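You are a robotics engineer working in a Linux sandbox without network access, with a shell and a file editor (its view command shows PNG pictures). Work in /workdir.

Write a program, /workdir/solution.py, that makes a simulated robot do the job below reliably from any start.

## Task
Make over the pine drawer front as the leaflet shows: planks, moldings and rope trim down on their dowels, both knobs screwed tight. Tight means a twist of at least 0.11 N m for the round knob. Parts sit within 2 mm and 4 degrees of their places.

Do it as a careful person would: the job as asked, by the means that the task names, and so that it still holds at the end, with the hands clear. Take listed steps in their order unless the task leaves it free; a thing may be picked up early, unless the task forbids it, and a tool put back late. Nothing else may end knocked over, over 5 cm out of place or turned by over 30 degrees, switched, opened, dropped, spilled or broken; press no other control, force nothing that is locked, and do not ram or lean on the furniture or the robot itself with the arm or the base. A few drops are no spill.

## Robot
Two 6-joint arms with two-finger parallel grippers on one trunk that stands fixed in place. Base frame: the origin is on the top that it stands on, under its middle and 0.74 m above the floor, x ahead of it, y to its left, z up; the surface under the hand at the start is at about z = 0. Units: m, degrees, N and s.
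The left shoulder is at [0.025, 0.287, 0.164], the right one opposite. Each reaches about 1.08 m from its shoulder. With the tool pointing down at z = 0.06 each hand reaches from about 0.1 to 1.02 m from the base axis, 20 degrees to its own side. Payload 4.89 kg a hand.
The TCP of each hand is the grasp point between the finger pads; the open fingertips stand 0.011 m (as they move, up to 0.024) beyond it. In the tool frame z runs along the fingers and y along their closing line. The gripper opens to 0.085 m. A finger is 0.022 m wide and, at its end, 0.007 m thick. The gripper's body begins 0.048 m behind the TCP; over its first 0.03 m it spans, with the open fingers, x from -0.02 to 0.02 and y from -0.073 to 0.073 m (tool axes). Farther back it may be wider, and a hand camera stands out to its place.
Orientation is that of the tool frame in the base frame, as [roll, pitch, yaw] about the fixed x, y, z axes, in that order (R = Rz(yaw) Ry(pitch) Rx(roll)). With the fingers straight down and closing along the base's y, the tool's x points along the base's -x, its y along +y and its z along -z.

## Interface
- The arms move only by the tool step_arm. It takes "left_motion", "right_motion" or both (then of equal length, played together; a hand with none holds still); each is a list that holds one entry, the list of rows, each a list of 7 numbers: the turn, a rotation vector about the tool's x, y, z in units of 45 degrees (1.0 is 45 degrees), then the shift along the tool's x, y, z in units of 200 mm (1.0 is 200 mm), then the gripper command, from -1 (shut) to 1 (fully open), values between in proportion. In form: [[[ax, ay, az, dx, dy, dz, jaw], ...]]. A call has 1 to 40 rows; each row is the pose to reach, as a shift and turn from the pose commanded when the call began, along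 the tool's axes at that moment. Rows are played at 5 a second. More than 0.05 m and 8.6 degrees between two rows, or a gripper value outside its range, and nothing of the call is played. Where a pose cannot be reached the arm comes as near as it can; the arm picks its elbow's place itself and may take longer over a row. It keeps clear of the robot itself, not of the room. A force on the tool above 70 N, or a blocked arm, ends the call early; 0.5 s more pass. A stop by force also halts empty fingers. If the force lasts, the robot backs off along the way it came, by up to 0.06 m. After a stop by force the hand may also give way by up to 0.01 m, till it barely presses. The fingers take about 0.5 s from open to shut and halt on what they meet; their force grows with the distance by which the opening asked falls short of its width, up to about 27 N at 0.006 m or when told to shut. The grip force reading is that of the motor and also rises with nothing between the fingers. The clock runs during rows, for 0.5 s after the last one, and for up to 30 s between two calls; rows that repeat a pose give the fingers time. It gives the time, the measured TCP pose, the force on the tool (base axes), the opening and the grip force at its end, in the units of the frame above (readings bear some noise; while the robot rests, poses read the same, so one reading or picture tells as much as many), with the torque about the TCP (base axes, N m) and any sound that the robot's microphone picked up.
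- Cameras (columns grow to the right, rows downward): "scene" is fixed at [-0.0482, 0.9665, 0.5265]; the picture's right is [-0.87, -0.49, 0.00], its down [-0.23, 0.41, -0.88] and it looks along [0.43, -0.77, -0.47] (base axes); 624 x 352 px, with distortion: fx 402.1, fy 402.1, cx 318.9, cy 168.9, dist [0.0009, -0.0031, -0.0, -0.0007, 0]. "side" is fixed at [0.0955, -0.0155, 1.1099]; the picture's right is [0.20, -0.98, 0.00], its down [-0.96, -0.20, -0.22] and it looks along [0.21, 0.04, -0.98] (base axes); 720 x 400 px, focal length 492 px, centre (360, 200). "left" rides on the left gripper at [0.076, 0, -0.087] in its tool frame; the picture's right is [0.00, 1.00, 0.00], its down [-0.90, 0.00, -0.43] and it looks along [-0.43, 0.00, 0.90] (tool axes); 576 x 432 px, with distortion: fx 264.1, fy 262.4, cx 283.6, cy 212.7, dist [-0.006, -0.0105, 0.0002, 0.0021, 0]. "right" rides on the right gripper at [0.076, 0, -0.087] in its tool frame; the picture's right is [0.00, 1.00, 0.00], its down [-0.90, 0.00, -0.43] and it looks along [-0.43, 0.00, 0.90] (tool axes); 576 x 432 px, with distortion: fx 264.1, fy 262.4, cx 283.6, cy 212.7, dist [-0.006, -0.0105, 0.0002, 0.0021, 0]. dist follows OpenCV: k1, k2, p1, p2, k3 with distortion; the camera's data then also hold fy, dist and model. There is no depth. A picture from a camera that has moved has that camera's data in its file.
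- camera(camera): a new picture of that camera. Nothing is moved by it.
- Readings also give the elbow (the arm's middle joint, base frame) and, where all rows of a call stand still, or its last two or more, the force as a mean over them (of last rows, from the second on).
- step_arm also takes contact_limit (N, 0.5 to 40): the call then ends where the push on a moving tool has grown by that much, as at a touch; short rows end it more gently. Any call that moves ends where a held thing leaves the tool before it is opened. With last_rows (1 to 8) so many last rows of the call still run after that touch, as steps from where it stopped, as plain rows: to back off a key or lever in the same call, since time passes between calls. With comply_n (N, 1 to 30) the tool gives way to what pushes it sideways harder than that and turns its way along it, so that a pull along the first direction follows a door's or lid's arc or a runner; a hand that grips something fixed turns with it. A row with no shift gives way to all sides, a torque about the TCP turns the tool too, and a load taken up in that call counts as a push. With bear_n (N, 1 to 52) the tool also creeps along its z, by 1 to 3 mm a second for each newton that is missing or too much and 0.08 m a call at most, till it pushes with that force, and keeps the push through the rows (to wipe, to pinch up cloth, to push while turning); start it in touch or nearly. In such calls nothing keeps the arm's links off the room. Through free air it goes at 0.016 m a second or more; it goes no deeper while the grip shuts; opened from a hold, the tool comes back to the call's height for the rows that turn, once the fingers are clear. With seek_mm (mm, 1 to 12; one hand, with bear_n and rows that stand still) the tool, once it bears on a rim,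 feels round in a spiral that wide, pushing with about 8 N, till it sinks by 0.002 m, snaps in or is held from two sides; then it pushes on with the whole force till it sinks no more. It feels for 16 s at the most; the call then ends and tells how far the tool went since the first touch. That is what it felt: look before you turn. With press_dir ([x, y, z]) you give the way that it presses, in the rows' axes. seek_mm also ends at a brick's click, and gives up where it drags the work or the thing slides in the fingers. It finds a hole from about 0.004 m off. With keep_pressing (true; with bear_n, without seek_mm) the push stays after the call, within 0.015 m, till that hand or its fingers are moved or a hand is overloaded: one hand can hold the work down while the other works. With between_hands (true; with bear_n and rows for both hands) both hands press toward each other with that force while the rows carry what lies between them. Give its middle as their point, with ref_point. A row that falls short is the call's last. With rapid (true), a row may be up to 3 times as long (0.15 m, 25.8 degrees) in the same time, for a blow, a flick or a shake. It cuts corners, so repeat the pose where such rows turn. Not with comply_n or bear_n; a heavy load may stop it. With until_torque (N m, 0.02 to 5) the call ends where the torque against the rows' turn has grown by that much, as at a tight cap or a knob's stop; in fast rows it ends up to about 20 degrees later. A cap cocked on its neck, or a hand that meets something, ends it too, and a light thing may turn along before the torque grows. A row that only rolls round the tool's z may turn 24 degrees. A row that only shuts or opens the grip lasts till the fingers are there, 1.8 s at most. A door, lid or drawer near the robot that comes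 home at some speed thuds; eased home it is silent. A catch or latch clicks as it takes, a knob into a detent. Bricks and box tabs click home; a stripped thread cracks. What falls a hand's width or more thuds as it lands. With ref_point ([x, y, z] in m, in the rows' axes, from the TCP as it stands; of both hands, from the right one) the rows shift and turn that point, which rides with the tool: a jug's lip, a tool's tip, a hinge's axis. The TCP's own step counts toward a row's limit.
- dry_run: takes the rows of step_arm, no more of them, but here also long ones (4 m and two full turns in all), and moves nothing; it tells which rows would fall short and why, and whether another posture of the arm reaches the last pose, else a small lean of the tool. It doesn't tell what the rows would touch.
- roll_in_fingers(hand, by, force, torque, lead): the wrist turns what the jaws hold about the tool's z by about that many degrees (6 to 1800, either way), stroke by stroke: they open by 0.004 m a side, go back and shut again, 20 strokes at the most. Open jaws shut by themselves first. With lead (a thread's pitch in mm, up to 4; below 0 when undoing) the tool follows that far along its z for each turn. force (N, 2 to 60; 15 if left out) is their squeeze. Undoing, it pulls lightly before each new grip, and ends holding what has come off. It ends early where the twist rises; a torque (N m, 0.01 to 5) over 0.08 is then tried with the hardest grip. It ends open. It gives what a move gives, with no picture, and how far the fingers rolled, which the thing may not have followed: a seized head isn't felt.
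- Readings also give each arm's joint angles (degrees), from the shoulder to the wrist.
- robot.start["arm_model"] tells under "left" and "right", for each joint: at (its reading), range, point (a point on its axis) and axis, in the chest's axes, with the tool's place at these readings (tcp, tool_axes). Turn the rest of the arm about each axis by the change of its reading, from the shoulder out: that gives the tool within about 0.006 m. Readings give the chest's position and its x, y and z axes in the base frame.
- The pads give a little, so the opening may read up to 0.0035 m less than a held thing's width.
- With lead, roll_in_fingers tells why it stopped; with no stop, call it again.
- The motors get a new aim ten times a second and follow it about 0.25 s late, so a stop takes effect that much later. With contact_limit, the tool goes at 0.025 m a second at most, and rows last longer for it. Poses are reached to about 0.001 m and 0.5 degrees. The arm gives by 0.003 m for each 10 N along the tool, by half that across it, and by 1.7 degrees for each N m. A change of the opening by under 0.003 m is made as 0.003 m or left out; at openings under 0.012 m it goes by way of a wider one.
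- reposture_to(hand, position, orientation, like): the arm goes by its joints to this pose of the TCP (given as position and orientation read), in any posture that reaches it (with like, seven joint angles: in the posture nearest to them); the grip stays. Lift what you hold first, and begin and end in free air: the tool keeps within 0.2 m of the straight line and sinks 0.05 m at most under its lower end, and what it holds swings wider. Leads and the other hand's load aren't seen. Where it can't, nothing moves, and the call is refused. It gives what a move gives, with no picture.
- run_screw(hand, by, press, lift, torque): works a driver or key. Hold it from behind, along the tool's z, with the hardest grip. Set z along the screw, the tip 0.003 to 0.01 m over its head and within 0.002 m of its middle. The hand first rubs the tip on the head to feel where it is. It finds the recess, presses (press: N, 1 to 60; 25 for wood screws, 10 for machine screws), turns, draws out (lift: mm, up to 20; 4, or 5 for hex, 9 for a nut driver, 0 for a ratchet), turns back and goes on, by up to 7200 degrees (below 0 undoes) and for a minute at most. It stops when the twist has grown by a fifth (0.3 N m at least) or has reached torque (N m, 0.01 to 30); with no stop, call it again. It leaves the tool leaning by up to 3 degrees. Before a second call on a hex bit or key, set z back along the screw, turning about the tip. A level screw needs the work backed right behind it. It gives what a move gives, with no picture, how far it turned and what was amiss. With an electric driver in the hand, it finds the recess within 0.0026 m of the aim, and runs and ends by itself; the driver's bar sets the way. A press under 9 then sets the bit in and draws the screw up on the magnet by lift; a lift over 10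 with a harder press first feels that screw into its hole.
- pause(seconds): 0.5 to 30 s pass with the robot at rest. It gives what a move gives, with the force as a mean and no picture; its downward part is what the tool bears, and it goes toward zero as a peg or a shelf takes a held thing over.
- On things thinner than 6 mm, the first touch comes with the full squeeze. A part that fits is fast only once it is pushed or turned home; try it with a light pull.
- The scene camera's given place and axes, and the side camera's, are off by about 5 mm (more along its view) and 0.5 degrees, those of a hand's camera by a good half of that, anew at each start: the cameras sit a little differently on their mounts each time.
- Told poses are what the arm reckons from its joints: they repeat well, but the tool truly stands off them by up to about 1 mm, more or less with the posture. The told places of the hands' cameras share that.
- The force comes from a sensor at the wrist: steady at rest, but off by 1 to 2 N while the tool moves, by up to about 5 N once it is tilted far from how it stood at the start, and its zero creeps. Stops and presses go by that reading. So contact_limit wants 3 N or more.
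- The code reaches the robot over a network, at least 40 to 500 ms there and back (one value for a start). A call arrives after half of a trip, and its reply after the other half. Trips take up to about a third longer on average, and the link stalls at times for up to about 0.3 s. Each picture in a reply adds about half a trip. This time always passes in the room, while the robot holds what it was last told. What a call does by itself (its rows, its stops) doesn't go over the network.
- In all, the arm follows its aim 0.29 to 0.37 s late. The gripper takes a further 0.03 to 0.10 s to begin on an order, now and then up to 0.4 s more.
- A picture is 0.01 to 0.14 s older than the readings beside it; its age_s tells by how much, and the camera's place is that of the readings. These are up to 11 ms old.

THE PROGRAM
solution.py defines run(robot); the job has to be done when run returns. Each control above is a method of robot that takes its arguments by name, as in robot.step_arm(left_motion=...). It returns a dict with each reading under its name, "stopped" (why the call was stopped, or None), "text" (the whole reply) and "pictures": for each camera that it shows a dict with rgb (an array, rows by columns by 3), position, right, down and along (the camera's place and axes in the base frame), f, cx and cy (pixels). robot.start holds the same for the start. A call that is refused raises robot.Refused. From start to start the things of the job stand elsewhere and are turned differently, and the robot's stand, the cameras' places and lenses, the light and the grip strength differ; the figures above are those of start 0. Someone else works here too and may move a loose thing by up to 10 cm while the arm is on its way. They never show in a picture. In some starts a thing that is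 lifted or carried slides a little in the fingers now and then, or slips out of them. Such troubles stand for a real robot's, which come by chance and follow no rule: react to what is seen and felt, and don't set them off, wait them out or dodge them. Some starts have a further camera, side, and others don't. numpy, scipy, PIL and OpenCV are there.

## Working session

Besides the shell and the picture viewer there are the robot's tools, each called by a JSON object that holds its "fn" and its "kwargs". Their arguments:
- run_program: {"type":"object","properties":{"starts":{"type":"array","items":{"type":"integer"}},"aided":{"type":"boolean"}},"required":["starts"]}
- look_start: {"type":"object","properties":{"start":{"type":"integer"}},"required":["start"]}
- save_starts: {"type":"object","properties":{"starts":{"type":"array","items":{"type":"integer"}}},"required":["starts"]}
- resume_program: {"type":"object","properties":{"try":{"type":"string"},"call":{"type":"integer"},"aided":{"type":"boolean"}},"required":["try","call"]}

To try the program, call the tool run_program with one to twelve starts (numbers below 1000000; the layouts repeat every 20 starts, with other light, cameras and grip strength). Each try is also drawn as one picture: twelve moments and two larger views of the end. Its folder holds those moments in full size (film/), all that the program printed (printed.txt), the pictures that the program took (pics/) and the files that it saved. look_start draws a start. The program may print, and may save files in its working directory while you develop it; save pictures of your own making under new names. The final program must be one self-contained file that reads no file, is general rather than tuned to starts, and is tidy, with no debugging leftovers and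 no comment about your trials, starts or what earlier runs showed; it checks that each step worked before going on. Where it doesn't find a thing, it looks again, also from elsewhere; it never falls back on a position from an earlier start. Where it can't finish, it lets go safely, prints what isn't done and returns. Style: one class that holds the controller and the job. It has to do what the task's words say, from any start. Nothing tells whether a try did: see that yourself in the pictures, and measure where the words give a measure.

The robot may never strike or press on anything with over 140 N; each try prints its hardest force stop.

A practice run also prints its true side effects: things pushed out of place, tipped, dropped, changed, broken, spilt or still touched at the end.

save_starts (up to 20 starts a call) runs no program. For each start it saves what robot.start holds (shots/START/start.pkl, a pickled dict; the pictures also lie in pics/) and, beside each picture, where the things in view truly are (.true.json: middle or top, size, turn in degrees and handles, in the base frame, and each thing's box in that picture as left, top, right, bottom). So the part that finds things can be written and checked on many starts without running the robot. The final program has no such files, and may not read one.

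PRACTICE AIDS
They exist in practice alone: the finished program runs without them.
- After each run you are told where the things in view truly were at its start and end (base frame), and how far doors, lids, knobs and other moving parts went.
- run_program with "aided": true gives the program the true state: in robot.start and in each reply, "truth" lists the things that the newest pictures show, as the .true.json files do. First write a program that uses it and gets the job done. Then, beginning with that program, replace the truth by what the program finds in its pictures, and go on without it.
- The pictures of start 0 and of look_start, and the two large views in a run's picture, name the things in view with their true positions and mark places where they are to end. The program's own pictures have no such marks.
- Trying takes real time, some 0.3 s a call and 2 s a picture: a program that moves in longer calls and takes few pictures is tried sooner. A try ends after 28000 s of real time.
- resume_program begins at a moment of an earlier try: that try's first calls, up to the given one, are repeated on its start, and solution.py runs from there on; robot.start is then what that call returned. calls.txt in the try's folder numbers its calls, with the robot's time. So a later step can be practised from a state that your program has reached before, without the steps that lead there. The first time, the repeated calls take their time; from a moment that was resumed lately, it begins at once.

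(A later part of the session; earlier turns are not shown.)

View /workdir/pics/m1.png

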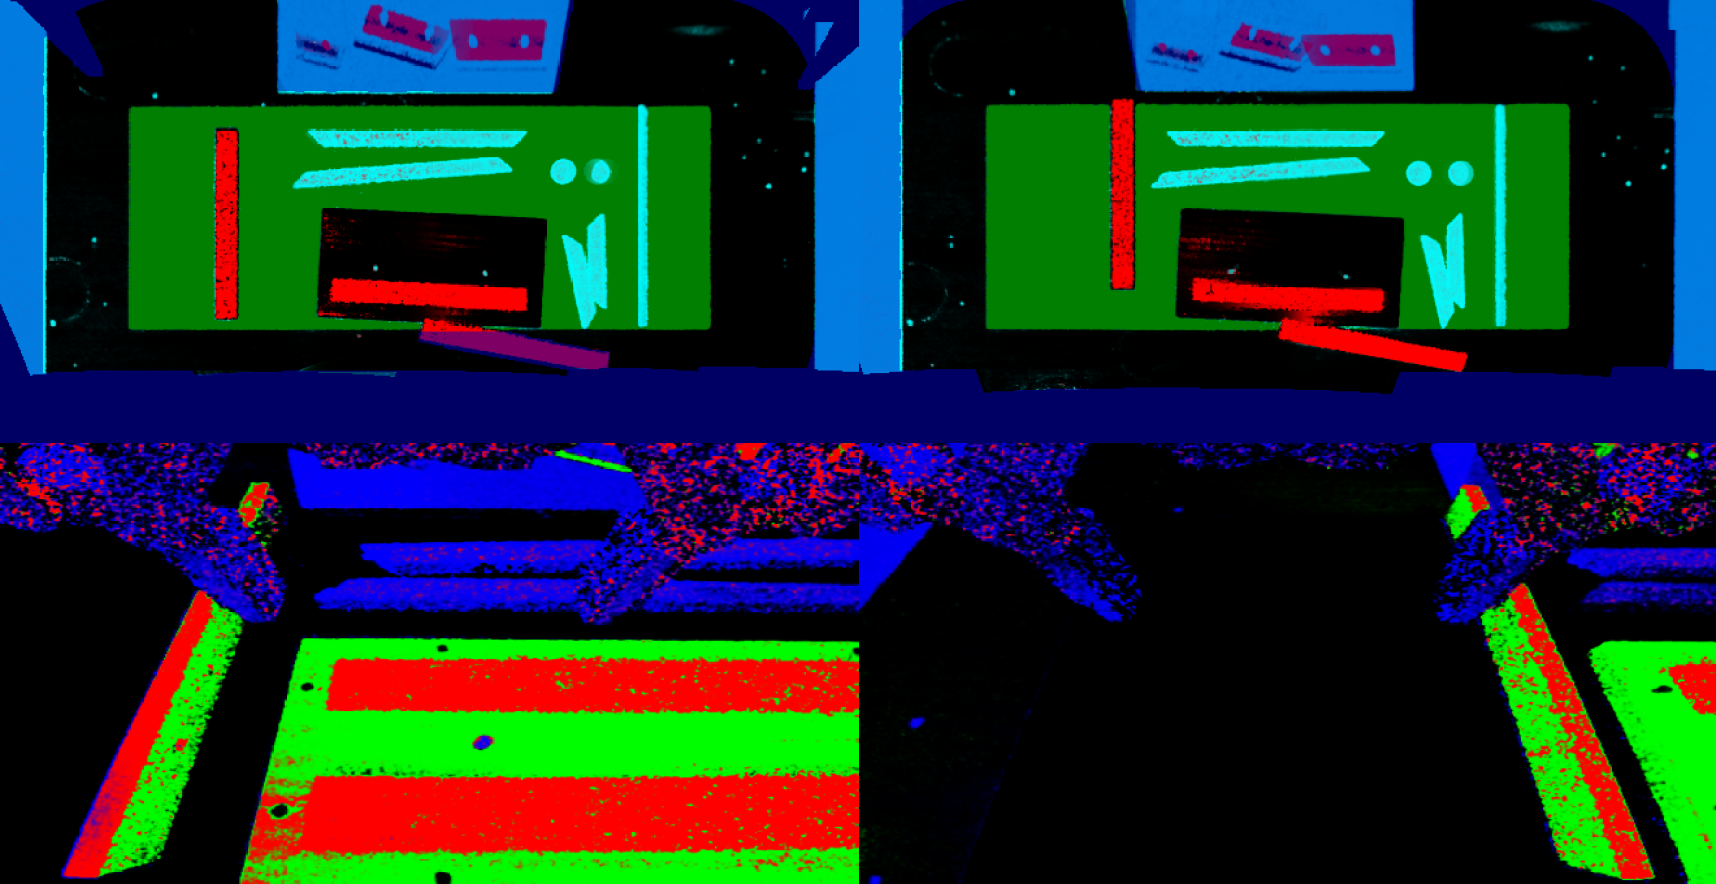

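```bash
cd /workdir/dev; wc -l a_vision.py b_job.py c_log.py; cat mk.sh; cat a_vision.py
```

```text
  677 a_vision.py
  675 b_job.py
  108 c_log.py
 1460 total
#!/bin/bash
cd /workdir/dev
cat a_vision.py b_job.py > final.py
if [ "$1" = final ]; then cp final.py ../solution.py; else cat final.py c_log.py > ../solution.py; fi
python3 -c "import ast;ast.parse(open('../solution.py').read())" && awk 'length>120{print FILENAME": "FNR" long"}' final.py; wc -l final.py
"""Makes over the pine drawer front: planks, moldings, rope trim and knobs.

The hands' cameras chart the work board and measure each part by its outline. A part is set over
its pins, lowered by touch and pressed home; a knob is stood on its stud and screwed to a torque.
Whenever a check fails, the part is laid aside, the board is charted anew and the step is repeated.

A pose is [x, y, z, roll, pitch, yaw] in metres and degrees. A thing has its origin in the middle
of its underside and x along its length. A hand with no roll, pitch or yaw points straight down,
with its camera toward the robot.
"""
import math
from types import SimpleNamespace

import cv2
import numpy as np
from scipy.optimize import differential_evolution
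from scipy.spatial.transform import Rotation

# ---------------------------------------------------------------- the kit

BOARD_TOP = 0.009
DOWEL = ((0.003, 0.0), (0.003, 0.0055), (0.0018, 0.008))   # (radius, height) of foot, shoulder and tip
STUD = ((0.003, 0.012), (0.003, 0.0192), (0.0023, 0.020))   # the part that stands above the planks
MOLDING = [(-0.011, 0), (-0.011, 0.0158), (-0.006, 0.017), (0.006, 0.0157), (0.011, 0.0135), (0.011, 0)]
ROPE = [(-0.007, 0), (-0.007, 0.011), (-0.003, 0.0152), (0, 0.016), (0.003, 0.0152), (0.007, 0.011), (0.007, 0)]
TWIST = 0.0108   # distance between the rope's strands
KNOB_HEAD = [(0.0115, 0.0215), (0.018, 0.0235), (0.018, 0.0285), (0.013, 0.033), (0.004, 0.035)]
KNOB_FOOT = [(0.011, 0), (0.011, 0.002), (0.0075, 0.008)]
KNOB_NECK = [(0.0075, 0.008), (0.0085, 0.0215)]


def prism(length, profile, mitred=False):
    """Corners of a bar with this (y, z) profile; a mitred bar has its long edge on the -y side."""
    edge = min(y for y, _ in profile)
    return np.array([(side * (length / 2 - mitred * (y - edge)), y, z) for y, z in profile for side in (-1, 1)])


def block(length, width, height):
    return prism(length, [(side * width / 2, z) for side in (-1, 1) for z in (0, height)])


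def ring(radius, height, count=24):
    angle = np.linspace(0, 2 * np.pi, count, endpoint=False)
    return np.c_[radius * np.cos(angle), radius * np.sin(angle), np.full(count, height)]


def turned(profile):
    return np.vstack([ring(radius, height) for radius, height in profile])


def kind_of(bodies, tint, span=0.0, grip=0.0, entry=0.0, mitred=False):
    """A kind of thing, made of convex bodies.

    Its holes lie at +-span. grip is how far above its underside the fingertips take it; entry is how
    high above its seat it may stop, still held, as a finger meets the neighbouring part.
    """
    length, width, height = np.ptp(np.vstack(bodies), axis=0)
    return SimpleNamespace(bodies=bodies, length=length, width=width, height=height, tint=tint, span=span,
                           grip=grip, entry=entry, mitred=mitred)


FRONT = kind_of([block(0.3396, 0.1656, 0.0177)], 'pine')
KINDS = {
    'dark plank': kind_of([block(0.295, 0.0343, 0.012)], 'plank', 0.115, 0.004, 0.0035),
    'drilled plank': kind_of([block(0.295, 0.0343, 0.012)], 'plank', 0.085, 0.005, 0.010),
    'long molding': kind_of([prism(0.339, MOLDING, True)], 'grey', 0.100, 0.009, 0.0056, True),
    'short molding': kind_of([prism(0.149, MOLDING, True)], 'grey', 0.035, 0.009, 0.0056, True),
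    'rope trim': kind_of([prism(0.340, ROPE)], 'grey', 0.060, 0.004, 0.0155),
    'knob': kind_of([turned(KNOB_HEAD), turned(KNOB_NECK), turned(KNOB_FOOT)], 'grey', grip=0.020),
}
FACE = 0.018   # height of the drawer front's face


def place_of(name, x, y, yaw, outward, pin=DOWEL, z=FACE):
    """A place on the drawer front, with the way away from its neighbours and the shape of its pins."""
    return SimpleNamespace(name=name, kind=KINDS[name], pose=np.array([x, y, z, 0, 0, yaw]),
                           outward=np.array([*outward, 0]), pin=pin)


PLACES = [   # in the leaflet's order
    place_of('dark plank', 0, 0.0433, 0, (0, 1)),
    place_of('dark plank', 0, -0.0273, 0, (0, -1)),
    place_of('drilled plank', 0, 0.008, 0, (0, 1), STUD),
    place_of('long molding', 0, 0.072, 180, (0, 1)),
    place_of('long molding', 0, -0.056, 0, (0, -1)),
    place_of('short molding', -0.159, 0.008, -90, (-1, 0)),
    place_of('short molding', 0.159, 0.008, 90, (1, 0)),
    place_of('rope trim', 0, -0.0756, 0, (0, -1)),
    place_of('knob', -0.085, 0.008, 0, (0, 0), STUD, z=FACE + 0.012),
    place_of('knob', 0.085, 0.008, 0, (0, 0), STUD, z=FACE + 0.012),
]

# Kinds that look alike on the chart, with their footprint; the first of two bears a mark.
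FAMILIES = [
    (('drilled plank', 'dark plank'), 0.295, 0.034),
    (('rope trim', 'long molding'), 0.325, 0.018),
    (('short molding',), 0.127, 0.022),
    (('knob',), 0.028, 0.028),
]

# Colours, as (log red - log blue, log green - the mean of both); glare draws them toward grey.
TINTS = {
    'board': [(-0.08, 0.14), (0.05, 0.135)],
    'table': [(0.46, 0.07), (0.3, 0.065)],
    'pine': [(0.95, 0.055), (0.75, 0.01)],
    'plank': [(0.04, -0.04), (0.25, -0.075), (0.5, -0.1), (0.85, -0.06)],
    'grey': [(0.0, 0.008), (0.0, 0.04)],
}


# ---------------------------------------------------------------- geometry

def matrix(pose):
    frame = np.eye(4)
    frame[:3, :3] = Rotation.from_euler('xyz', pose[3:], degrees=True).as_matrix()
    frame[:3, 3] = pose[:3]
    return frame


def pose_of(frame):
    return np.r_[frame[:3, 3], Rotation.from_matrix(frame[:3, :3]).as_euler('xyz', degrees=True)]


def compose(pose, local):
    return pose_of(matrix(pose) @ matrix(local))


def relative(pose, other):
    """The other pose as seen from the first."""
    return pose_of(np.linalg.inv(matrix(pose)) @ matrix(other))


def carry(frame, points):
    return np.asarray(points, float) @ frame[:3, :3].T + frame[:3, 3]


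def wrap(angle, period=360.0):
    return (angle + period / 2) % period - period / 2


def shifted(pose, x=0.0, y=0.0, z=0.0, roll=0.0, pitch=0.0, yaw=0.0):
    """The pose moved along its level axes, and turned."""
    cos, sin = math.cos(math.radians(pose[5])), math.sin(math.radians(pose[5]))
    return np.add(pose, [x * cos - y * sin, x * sin + y * cos, z, roll, pitch, yaw])


def backed(pose, distance):
    """The pose moved along its own z."""
    return np.r_[carry(matrix(pose), [0, 0, distance]), pose[3:]]


def at_height(pose, z):
    return np.r_[pose[:2], z, pose[3:]]


def level(pose):
    return np.r_[pose[:3], 0, 0, pose[5]]


def end_for_end(pose):
    """The pose turned half way round its own z."""
    return np.r_[pose[:3], -pose[3], -pose[4], pose[5] + 180]


def middle_of(kind, pose):
    return backed(pose, kind.height / 2)


def bodies_at(kind, pose):
    frame = matrix(pose)
    return [carry(frame, body) for body in kind.bodies]


def gap(pose, length, width, points):
    """Distance, seen from above, from a rectangle to points; negative inside it."""
    cos, sin = math.cos(math.radians(pose[5])), math.sin(math.radians(pose[5]))
    local = (np.asarray(points)[..., :2] - pose[:2]) @ np.array([[cos, -sin], [sin, cos]])
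    beyond = np.abs(local) - [length / 2, width / 2]
    return np.linalg.norm(np.maximum(beyond, 0), axis=-1) + np.minimum(beyond.max(-1), 0)


def pins_of(place):
    """Feet and shapes of a place's pins, in the drawer front's frame."""
    return [(shifted(place.pose, x)[:3], place.pin) for x in (-place.kind.span, place.kind.span)]


def fingertip(opening):
    """How far the fingertips stand beyond the TCP; the fingers swing on an arc."""
    return math.sqrt(0.05715 ** 2 - (opening / 2 - 0.0062) ** 2) - 0.03305


def gripper_blocks(opening):
    """Convex pieces, in the tool frame, that hide what lies behind them from the hand's camera."""
    tip, half = fingertip(opening), opening / 2
    pieces = [[(x, y, z) for x in (-0.019, 0.019) for y in (-0.04, 0.04) for z in (-0.075, -0.05)]]
    for side in (-1, 1):
        pad = [(half, tip), (half + 0.013, tip), (half + 0.018, tip - 0.04), (half, tip - 0.04)]
        links = [(half + 0.004, tip - 0.036), (half + 0.034, tip - 0.038), (0.072, -0.075), (0.01, -0.075)]
        pieces.append([(x, side * y, z) for x in (-0.012, 0.012) for y, z in pad])
        pieces.append([(x, side * y, z) for x in (-0.016, 0.016) for y, z in links])
    return [np.array(piece) for piece in pieces]


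# ---------------------------------------------------------------- pictures

def camera_frame(picture):
    frame = np.eye(4)
    frame[:3, :3] = Rotation.from_matrix(np.c_[picture['right'], picture['down'], picture['along']]).as_matrix()
    frame[:3, 3] = picture['position']
    return frame


def balanced(rgb):
    """The picture with its colour cast taken out, going by the green work board."""
    image = rgb.astype(np.float32)
    red, green, blue = np.log(cv2.blur(image, (5, 5))[::3, ::3] + 2).transpose(2, 0, 1)
    board = (green - (red + blue) / 2 > 0.085) & (green - red > 0.06) & (green > math.log(30))
    if board.sum() > 300:
        image *= np.exp([np.median((green - red)[board]) - 0.18, 0, np.median((green - blue)[board]) - 0.11],
                        dtype=np.float32)
    return image


def make_view(picture, hand, tool, mount, opening):
    """A picture of a hand's camera, placed by the hand's pose and the camera's mount."""
    view = SimpleNamespace(image=balanced(picture['rgb']), hand=hand, tool=tool, camera=tool @ mount,
                           fx=picture['f'], fy=picture.get('fy', picture['f']), cx=picture['cx'], cy=picture['cy'],
                           dist=np.asarray(picture.get('dist', np.zeros(5)), float))
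    view.gripper = cover(view, [carry(tool, piece) for piece in gripper_blocks(opening)], 4)
    return view


def project(view, points):
    """Pixels of points in the base frame."""
    local = (np.asarray(points, float) - view.camera[:3, 3]) @ view.camera[:3, :3]
    depth = np.maximum(local[..., 2], 0.004)
    x, y = local[..., 0] / depth, local[..., 1] / depth
    k1, k2, p1, p2, k3 = view.dist
    r = np.minimum(x * x + y * y, 2.5)
    gain = 1 + r * (k1 + r * (k2 + r * k3))
    near = r < 2.5
    return np.stack([view.fx * (x * gain + near * (2 * p1 * x * y + p2 * (r + 2 * x * x))) + view.cx,
                     view.fy * (y * gain + near * (2 * p2 * x * y + p1 * (r + 2 * y * y))) + view.cy], -1)


def on_plane(view, pixel, height):
    """The point at this height that a pixel shows."""
    lens = np.array([[view.fx, 0, view.cx], [0, view.fy, view.cy], [0, 0, 1]])
    ray = view.camera[:3, :3] @ np.r_[cv2.undistortPoints(np.array([[pixel]], float), lens, view.dist)[0, 0], 1]
    return view.camera[:3, 3] + ray * (height - view.camera[2, 3]) / ray[2]


def sample(image, pixels, method=cv2.INTER_LINEAR):
    pixels = np.asarray(pixels, np.float32)
    return cv2.remap(image, pixels[..., 0], pixels[..., 1], method, borderMode=cv2.BORDER_REPLICATE)


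def greenness(image):
    """Positive on the work board, about zero on grey and negative on wood."""
    return image[..., 1] - 0.7 * image[..., 0] - 0.3 * image[..., 2]


def cover(view, pieces, margin=0):
    """Mask of the pixels that these convex pieces cover."""
    mask = np.zeros(view.image.shape[:2], np.uint8)
    for piece in pieces:
        hull = cv2.convexHull(np.clip(project(view, piece), -8000, 8000).round().astype(np.int32))
        cv2.fillConvexPoly(mask, hull, 1)
    if margin:
        mask = cv2.dilate(mask, cv2.getStructuringElement(cv2.MORPH_ELLIPSE, (2 * margin + 1,) * 2))
    return mask.view(bool)


def in_sight(hidden, pixels, border=3):
    height, width = hidden.shape
    col, row = np.moveaxis(np.round(pixels).astype(int), -1, 0)
    inside = (col >= border) & (col < width - border) & (row >= border) & (row < height - border)
    return inside & ~hidden[np.clip(row, 0, height - 1), np.clip(col, 0, width - 1)]


# ---------------------------------------------------------------- measuring a pose

def outline(view, corners, frame):
    """Points on the outline of a convex body (its own frame), their pixels, outward normals and runs."""
    pixels = project(view, carry(frame, corners))
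    first = cv2.convexHull(pixels.astype(np.float32), returnPoints=False)[:, 0]
    runs = corners[np.roll(first, -1)] - corners[first]
    lengths = np.minimum(np.linalg.norm(pixels[np.roll(first, -1)] - pixels[first], axis=1), 1500)
    lengths[np.linalg.norm(runs, axis=1) < 0.05] *= 2   # short sides are few, so they are sampled densely
    marks = np.interp(np.arange(1.5, lengths.sum(), 3), np.r_[0, np.cumsum(lengths)], np.arange(len(first) + 1))
    side = np.minimum(marks.astype(int), len(first) - 1)
    points = corners[first[side]] + (marks - side)[:, None] * runs[side]
    runs = runs[side] / (np.linalg.norm(runs[side], axis=1, keepdims=True) + 1e-12)
    at = project(view, carry(frame, points))
    along = project(view, carry(frame, points + 1e-4 * runs)) - at
    along /= np.linalg.norm(along, axis=1, keepdims=True) + 1e-12
    return points, at, np.c_[along[:, 1], -along[:, 0]], runs


def find_edges(view, at, normals, reach):
    """Along each normal: the offset of the best edge (pixels), its strength, and whether the board lies beyond."""
    steps = np.arange(-reach - 3, reach + 3.01, 0.5)
    tangents = np.c_[-normals[:, 1], normals[:, 0]]
    lines = at[:, None] + steps[None, :, None] * normals[:, None]
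    colours = np.mean([sample(view.image, lines + s * tangents[:, None]) for s in (-1.5, -0.5, 0.5, 1.5)], 0)
    colours = cv2.GaussianBlur(colours, (5, 1), 1.0)
    on_board = (greenness(colours) / (colours[..., 1] + 5))[:, steps > 0].max(1) > 0.085
    change = colours[:, 6:-2] - colours[:, 2:-6]
    brightness = colours[:, 4:-4, 1] + 25
    any_edge = np.sqrt(greenness(change) ** 2 + (0.3 * change.mean(2)) ** 2
                       + (0.3 * (change[..., 0] - change[..., 2])) ** 2)
    slope = np.where(on_board[:, None], greenness(change), any_edge)
    steps = steps[4:-4]
    best = np.argmax(slope * np.exp(-0.5 * (steps / (1.2 * reach)) ** 2), 1)
    inner = np.clip(best, 1, len(steps) - 2)
    rows = np.arange(len(at))
    before, peak, after = slope[rows, inner - 1], slope[rows, inner], slope[rows, inner + 1]
    fine = np.clip(0.5 * (after - before) / np.maximum(2 * peak - before - after, 1e-6), -1, 1)
    return steps[inner] + 0.5 * fine, np.where(best == inner, peak / brightness[rows, inner], 0), on_board


def find_pin(view, frame, shape, reach):
    """Pixel of the tip of a dowel or stud expected at this frame, and how well it matches (0 to 1)."""
    circles = [project(view, carry(frame, ring(radius, height))) for radius, height in shape]
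    low, high = np.floor(np.vstack(circles).min(0)) - 3, np.ceil(np.vstack(circles).max(0)) + 3
< truncated lines 336-414 >
...l)))
    return values, doubt


def fit_pose(views, guess, bodies, spread, reaches=(12, 6, 3, 2), pins=(), hiders=()):
    """Refines a pose so that the thing's outline and pins fall where the pictures show them.

    Gives the pose, its change from the guess and its doubt (both along the guess's level axes), the
    share of the outline that fits, that share at the worse end, and how many pins fit.
    """
    change, spread = np.zeros(7), np.r_[spread, 0.7]   # the last value is how many pixels thinner it looks
    for reach in reaches:
        frame = matrix(shifted(guess, *change[:6]))
        seen = [(view, observe(view, frame, bodies, pins, hiders, reach)) for view in views]
        weights, labels = np.vstack([rows for _, rows in seen])[:, 7:].T
        if np.count_nonzero(weights) < 10:
            return SimpleNamespace(pose=np.array(guess), change=np.zeros(6), doubt=spread[:6], share=0.0, ends=0.0,
                                   pins=0, seen=seen)

        def residuals(values):
            trial = matrix(shifted(guess, *values[:6]))
            return np.concatenate([misses(view, trial, rows) for view, rows in seen]) - values[6] * (labels != 2)
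        change, doubt = robust_solve(residuals, change, spread, weights, [2 * reach, reach, reach / 2, reach / 2])
    close = (np.abs(residuals(change)) < 1.8) & (weights > 0)

    def share(among):
        return close[among].sum() / max(among.sum(), 1)
    return SimpleNamespace(pose=shifted(guess, *change[:6]), change=change[:6], doubt=doubt[:6], bias=change[6],
                           share=share(labels != 2), ends=min(share(labels == -1), share(labels == 1)),
                           pins=int(close[labels == 2].reshape(-1, 2).all(1).sum()), seen=seen)


ALL_PINS = [pin for place in PLACES if place.kind.span for pin in pins_of(place)]


def fit_bare_front(view, guess):
    """Pose of the bare drawer front in one picture, whichever way round it lies."""
    fits = [fit_pose([view], shifted(guess, yaw=turn), FRONT.bodies, (0.01, 0.01, 0.006, 0.5, 0.5, 3),
                     (16, 8, 4, 2), ALL_PINS) for turn in (0, 180)]
    return max(fits, key=lambda fit: fit.pins)


def fit_mount(fits, told):
    """How a hand's camera sits on its mount, from several views of the bare drawer front.

    Gives the mount, the drawer front's pose, and the share of what was seen that fits in the worst view.
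    """
    seen = [fit.seen[0] for fit in fits]
    front = np.r_[fits[0].pose[:2], BOARD_TOP, 0, 0, fits[0].pose[5]]

    def residuals(values):
        for view, _ in seen:
            view.camera = view.tool @ told @ matrix(values[:6])
        return [misses(view, matrix(shifted(front, *values[6:])), rows) for view, rows in seen]
    spread = [0.003, 0.003, 0.006, 0.3, 0.3, 0.3, 0.02, 0.02, 0.001, 0.1, 0.1, 5]
    weights = 0.05 * np.concatenate([rows[:, 7] for _, rows in seen])
    values, _ = robust_solve(lambda trial: np.concatenate(residuals(trial)), np.zeros(12), spread, weights,
                             [30, 15, 8, 4, 2, 1.5, 1.5, 1.5])
    worst = min(np.sum(np.abs(error) < 1.2) / max(len(error), 1) for error in residuals(values))
    return told @ matrix(values[:6]), shifted(front, *values[6:8], yaw=values[11]), worst


# ---------------------------------------------------------------- the chart of the work board

CELL = 0.002
CLEARLY = 0.55   # a footprint with this score is more than a chance likeness
GRID = np.stack(np.meshgrid(np.arange(0.04, 0.72, CELL), np.arange(-0.60, 0.72, CELL), indexing='ij'), -1)


def tints_in(view, known=(), trust=0.0):
    """How likely each pixel shows each tint; at most trust where a known (tint, body) accounts for it."""
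    red, green, blue = np.moveaxis(np.log(cv2.GaussianBlur(view.image, (0, 0), 0.8) + 3), -1, 0)
    misfit = np.dstack([np.min([((red - blue - warm) / 0.13) ** 2 + ((green - (red + blue) / 2 - lush) / 0.022) ** 2
                                for warm, lush in samples], 0) for samples in TINTS.values()])
    odds = np.exp((misfit.min(2, keepdims=True) - misfit) / 2)
    odds /= odds.sum(2, keepdims=True)
    for index, tint in enumerate(TINTS):
        explained = cover(view, [body for its_tint, body in known if its_tint == tint], 2)
        odds[explained, index] = np.minimum(odds[explained, index], trust)
    return odds


def blend(views, images, points, normal=(0, 0, 1)):
    """What the views' images show on a sheet of points, mostly from those that face it squarely; 0 if none does."""
    total, weights = 0, 0
    for view, image in zip(views, images):
        pixels = project(view, points)
        rays = view.camera[:3, 3] - points
        weight = in_sight(view.gripper, pixels) * np.maximum(rays @ normal / np.linalg.norm(rays, axis=-1), 0) ** 40
        total, weights = total + weight[..., None] * sample(image, pixels), weights + weight
    return total / np.maximum(weights, 1e-20)[..., None]


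def chart(views, height, known=()):
    """For each tint, how likely each cell of the grid shows it at this height."""
    points = np.dstack([GRID, np.full(GRID.shape[:2], height)])
    layers = blend(views, [tints_in(view, known, 0.25) for view in views], points).astype(np.float32)
    return dict(zip(TINTS, np.moveaxis(layers, -1, 0)))


def find_board(views):
    """The work board's rectangle, with a mask of the big things round it (leaflet, walls), or None."""
    tints = chart(views, BOARD_TOP)
    green = cv2.morphologyEx((tints['board'] > 0.7).astype(np.uint8), cv2.MORPH_OPEN, np.ones((7, 7)))
    if green.sum() < 5000:
        return None
    (x, y), (length, width), yaw = cv2.minAreaRect(GRID[green > 0].astype(np.float32))
    pose = np.array([x, y, BOARD_TOP, 0, 0, yaw])
    beyond = gap(pose, length, width, GRID)
    other = ((tints['table'] + tints['pine'] < 0.5) & (beyond > 0.008)).astype(np.uint8)
    _, labels, stats, _ = cv2.connectedComponentsWithStats(cv2.morphologyEx(other, cv2.MORPH_OPEN, np.ones((3, 3))))
    big = (stats[:, cv2.CC_STAT_AREA] * CELL ** 2 > 0.016)[labels] & (labels > 0)
    return SimpleNamespace(pose=pose, length=length, width=width,
                           foreign=cv2.dilate(big.astype(np.uint8), np.ones((5, 5))).astype(bool) | (beyond > 0.16))


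def find_footprints(layers, length, width, count):
    """Up to count level rectangles (score, pose) with much of a layer under them and little round them.

    layers holds a layer for each height that the rectangles may lie at.
    """
    half = int((math.hypot(length, width) / 2 + 0.02) / CELL)
    offsets = np.stack(np.mgrid[-half:half + 1, -half:half + 1], -1) * CELL
    scores, heights, yaws = np.zeros((3, *GRID.shape[:2]))
    for yaw in np.arange(0, 180 if length > width else 1, 0.5 / length):
        pose = np.array([0, 0, 0, 0, 0, yaw])
        distance = gap(pose, length, width, offsets)
        band = (distance > 0.004) & (distance < 0.012)
        ends = band & (gap(pose, 1.0, width, offsets) < 0)
        kernel = np.float32((distance < 0) / np.sum(distance < 0) - 0.5 * band / band.sum() - 0.25 * ends / ends.sum())
        for height, layer in layers.items():
            score = cv2.filter2D(np.float32(layer), -1, kernel, borderType=cv2.BORDER_CONSTANT)
            yaws[score > scores], heights[score > scores] = yaw, height
            scores = np.maximum(scores, score)
    found = []
    while len(found) < count and scores.max() > 0.15:
        cell = np.unravel_index(np.argmax(scores), scores.shape)
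        pose = np.r_[GRID[cell], heights[cell], 0, 0, yaws[cell]]
        found.append((scores[cell], pose))
        scores[(gap(pose, 1.9 * length, 1.7 * width, GRID) < 0) & (np.abs(wrap(yaws - pose[5], 180)) < 20)] = 0
    return found


def free_spots(bare, board, kind, near):
    """Level poses for a thing of this kind, the best first: with bare board round it, and close to near."""
    clearance = CELL * cv2.distanceTransform(np.uint8(bare), cv2.DIST_L2, 5)
    clearance[gap(board.pose, board.length, board.width, GRID) > 0] = -1
    shape = np.ones((round(0.95 * kind.length / CELL), round((kind.width + 0.03) / CELL)), np.uint8)
    room = [np.minimum(cv2.erode(clearance, each), 0.012) + 0.05 * cv2.blur(np.float32(bare), each.shape[::-1])
            for each in (shape, shape.T)]
    scores = room - 0.015 * np.linalg.norm(GRID - near[:2], axis=2)
    for turn, row, col in zip(*np.unravel_index(np.argsort(-scores, None), scores.shape)):
        yield np.array([*GRID[row, col], BOARD_TOP, 0, 0, 90 * turn])


# ---------------------------------------------------------------- telling what a part is and how it lies

def ripple_on(views, pose, kind):
    """Small light and dark spots along the middle of a bar's top, and how far along it each column lies."""
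    along, across = np.arange(-0.145, 0.145, 0.001), np.arange(-0.004, 0.0041, 0.001)
    sheet = np.dstack([*np.meshgrid(along, across), np.full((len(across), len(along)), kind.height - 0.0005)])
    frame = matrix(pose)
    shade = blend(views, [view.image for view in views], carry(frame, sheet), frame[:3, 2]).sum(2)
    seen = cv2.erode(np.uint8(shade > 0), np.ones((9, 27)))
    shade = np.log(shade + 10)
    return seen * (cv2.GaussianBlur(shade, (0, 0), 1.0) - cv2.blur(shade, (25, 1))), along


def holes_on(views, pose, kind):
    """How clearly a bar's top shows holes where this kind has them (1: just so)."""
    ripple, along = ripple_on(views, pose, kind)
    return np.mean([np.abs(ripple[:, np.abs(along - x) < 0.007]).max() for x in (-kind.span, kind.span)]) / 0.3


def twist_on(views, pose, kind):
    """How clearly a bar's top shows the rope's twist (1: just so)."""
    ripple, along = ripple_on(views, pose, kind)
    waves = np.hypot(*[cv2.blur(ripple * wave(2 * np.pi * along / TWIST), (43, 1)) for wave in (np.cos, np.sin)])
    return np.median(waves, 1).max() / 0.012


def name_of(views, pose, names):
    """Which kind of its family an upright bar is."""
    mark = twist_on if names[0] == 'rope trim' else holes_on
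    return names[0] if len(names) == 1 or mark(views, pose, KINDS[names[0]]) > 1 else names[1]


def rolled(pose, kind, angle):
    """The pose of a bar rolled about its middle; half a turn keeps a mitred bar's long edge where it is."""
    turn = [0, 180, 0] if angle == 180 else [angle, 0, 0]
    return backed(compose(middle_of(kind, pose), [0, 0, 0, *turn]), -kind.height / 2)


def by_holes(views, pose, kind):
    """The pose, or the one with the same outline, that has its underside where holes show, or else down."""
    def likelihood(each):
        holes = holes_on(views, rolled(each, kind, 180), kind) * (kind is not KINDS['drilled plank'])
        return holes + 1.2 * matrix(each)[2, 2]
    return max(pose, rolled(pose, kind, 180), key=likelihood)


def search_pose(views, guess, kind, known, ground):
    """The pose near the guess, turned any way, whose silhouettes hold the most of the kind's tint.

    Gives by how many pixels that outweighs the rest (0 if not by far), and the pose. Pixels too dark to have a
    tint don't count.
    """
    layers = []
    for view in views:
        brightness = cv2.blur(view.image.sum(2), (3, 3))
        lit = np.clip(brightness / np.median(brightness[~view.gripper]) / 0.2 - 0.8, 0, 1)
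        layers.append((tints_in(view, known, 0.45)[..., list(TINTS).index(kind.tint)] - 0.47) * lit * ~view.gripper)

    def pose_at(values):
        pose = backed(shifted(guess, *values), -kind.height / 2)
        return shifted(pose, z=ground + values[2] - np.vstack(bodies_at(kind, pose))[:, 2].min())

    def within(values):
        bodies = bodies_at(kind, pose_at(values))
        return np.concatenate([layer[cover(view, bodies)] for view, layer in zip(views, layers)])
    roll, pitch, yaw = (180, 18, 8) if kind.span else (1, 180, 90)
    bounds = [(-0.01 - kind.length / 5, 0.01 + kind.length / 5), (-0.02, 0.02), (-0.001, 0.05),
              (-roll, roll), (-pitch, pitch), (-yaw, yaw)]
    best = min((differential_evolution(lambda values: -within(values).sum(), bounds, popsize=7, maxiter=70, tol=0.002,
                                       seed=seed, polish=False) for seed in range(2)), key=lambda result: result.fun)
    pixels = within(best.x)
    return -best.fun * (-pixels[pixels < -0.03].sum() < 0.6 * pixels[pixels > 0].sum()), pose_at(best.x)


def fit_askew(views, guess, kind):
    """Refines a bar's pose by its edges, which tell its roll better than its silhouettes do."""
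    middle, bodies = middle_of(kind, guess), [body - [0, 0, kind.height / 2] for body in kind.bodies]
    fits = [fit_pose(views, np.r_[middle[:3], roll, middle[4:]], bodies, (0.004, 0.004, 0.004, 10, 2, 2),
                     (8, 5, 3, 2, 2)) for roll in (middle[3], 90 * round(middle[3] / 90))]
    fit = max(fits, key=lambda each: each.share + each.ends)
    return backed(fit.pose, -kind.height / 2) if fit.share > 0.7 and fit.ends > 0.6 else guess


def fit_flat(views, guess, kind):
    """The pose of a part that stands upright on the board near the guess, or None."""
    spread = (0.02, 0.02, 0, 0, 0, 5 * bool(kind.span))
    fits = [fit_pose(views, np.r_[guess[:2], BOARD_TOP, 0, 0, guess[5] + turn], kind.bodies, spread, (14, 8, 4, 2, 2))
            for turn in (0, 180)[:1 + kind.mitred]]
    fit = max(fits, key=lambda each: each.share + each.ends)
    return fit.pose if fit.share > 0.7 and fit.ends > 0.4 else None


def identify(views, guess, names, known, ground):
    """The part of this family near the guess: its name, kind and pose, and whether it lies flat on the board.

    A bar also gets the pose that it has otherwise, if it proves to be a quarter turn off.
    """
    name = name_of(views, guess, names)
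    pose = flat = fit_flat(views, guess, KINDS[name]) if guess[2] == ground else None
    if pose is None:
        tried = [name] if KINDS[name].tint == 'plank' else names
        score, pose, name = max(((*search_pose(views, guess, KINDS[each], known, ground), each) for each in tried),
                                key=lambda found: found[0])
        if score < 300:
            return None
        if KINDS[name].span:
            pose = fit_askew(views, pose, KINDS[name])
        if KINDS[name].tint == 'plank':
            name = name_of(views, by_holes(views, pose, KINDS['drilled plank']), names)
        could_be_upright = name == 'rope trim' or abs(matrix(pose)[2, 2]) > 0.9   # a rope is alike on all sides
        if could_be_upright and ground and middle_of(KINDS[name], pose)[2] < ground + KINDS[name].height / 2 + 0.008:
            flat = fit_flat(views, middle_of(KINDS[name], pose), KINDS[name])
        pose = pose if flat is None else flat
    kind = KINDS[name]
    if kind.span:
        pose = by_holes(views, pose, kind)
    lies_flat = flat is not None and matrix(pose)[2, 2] > 0.9
    return SimpleNamespace(name=name, kind=kind, pose=pose, flat=lies_flat,
                           otherwise=by_holes(views, rolled(pose, kind, 90), kind) if kind.span else pose)
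```

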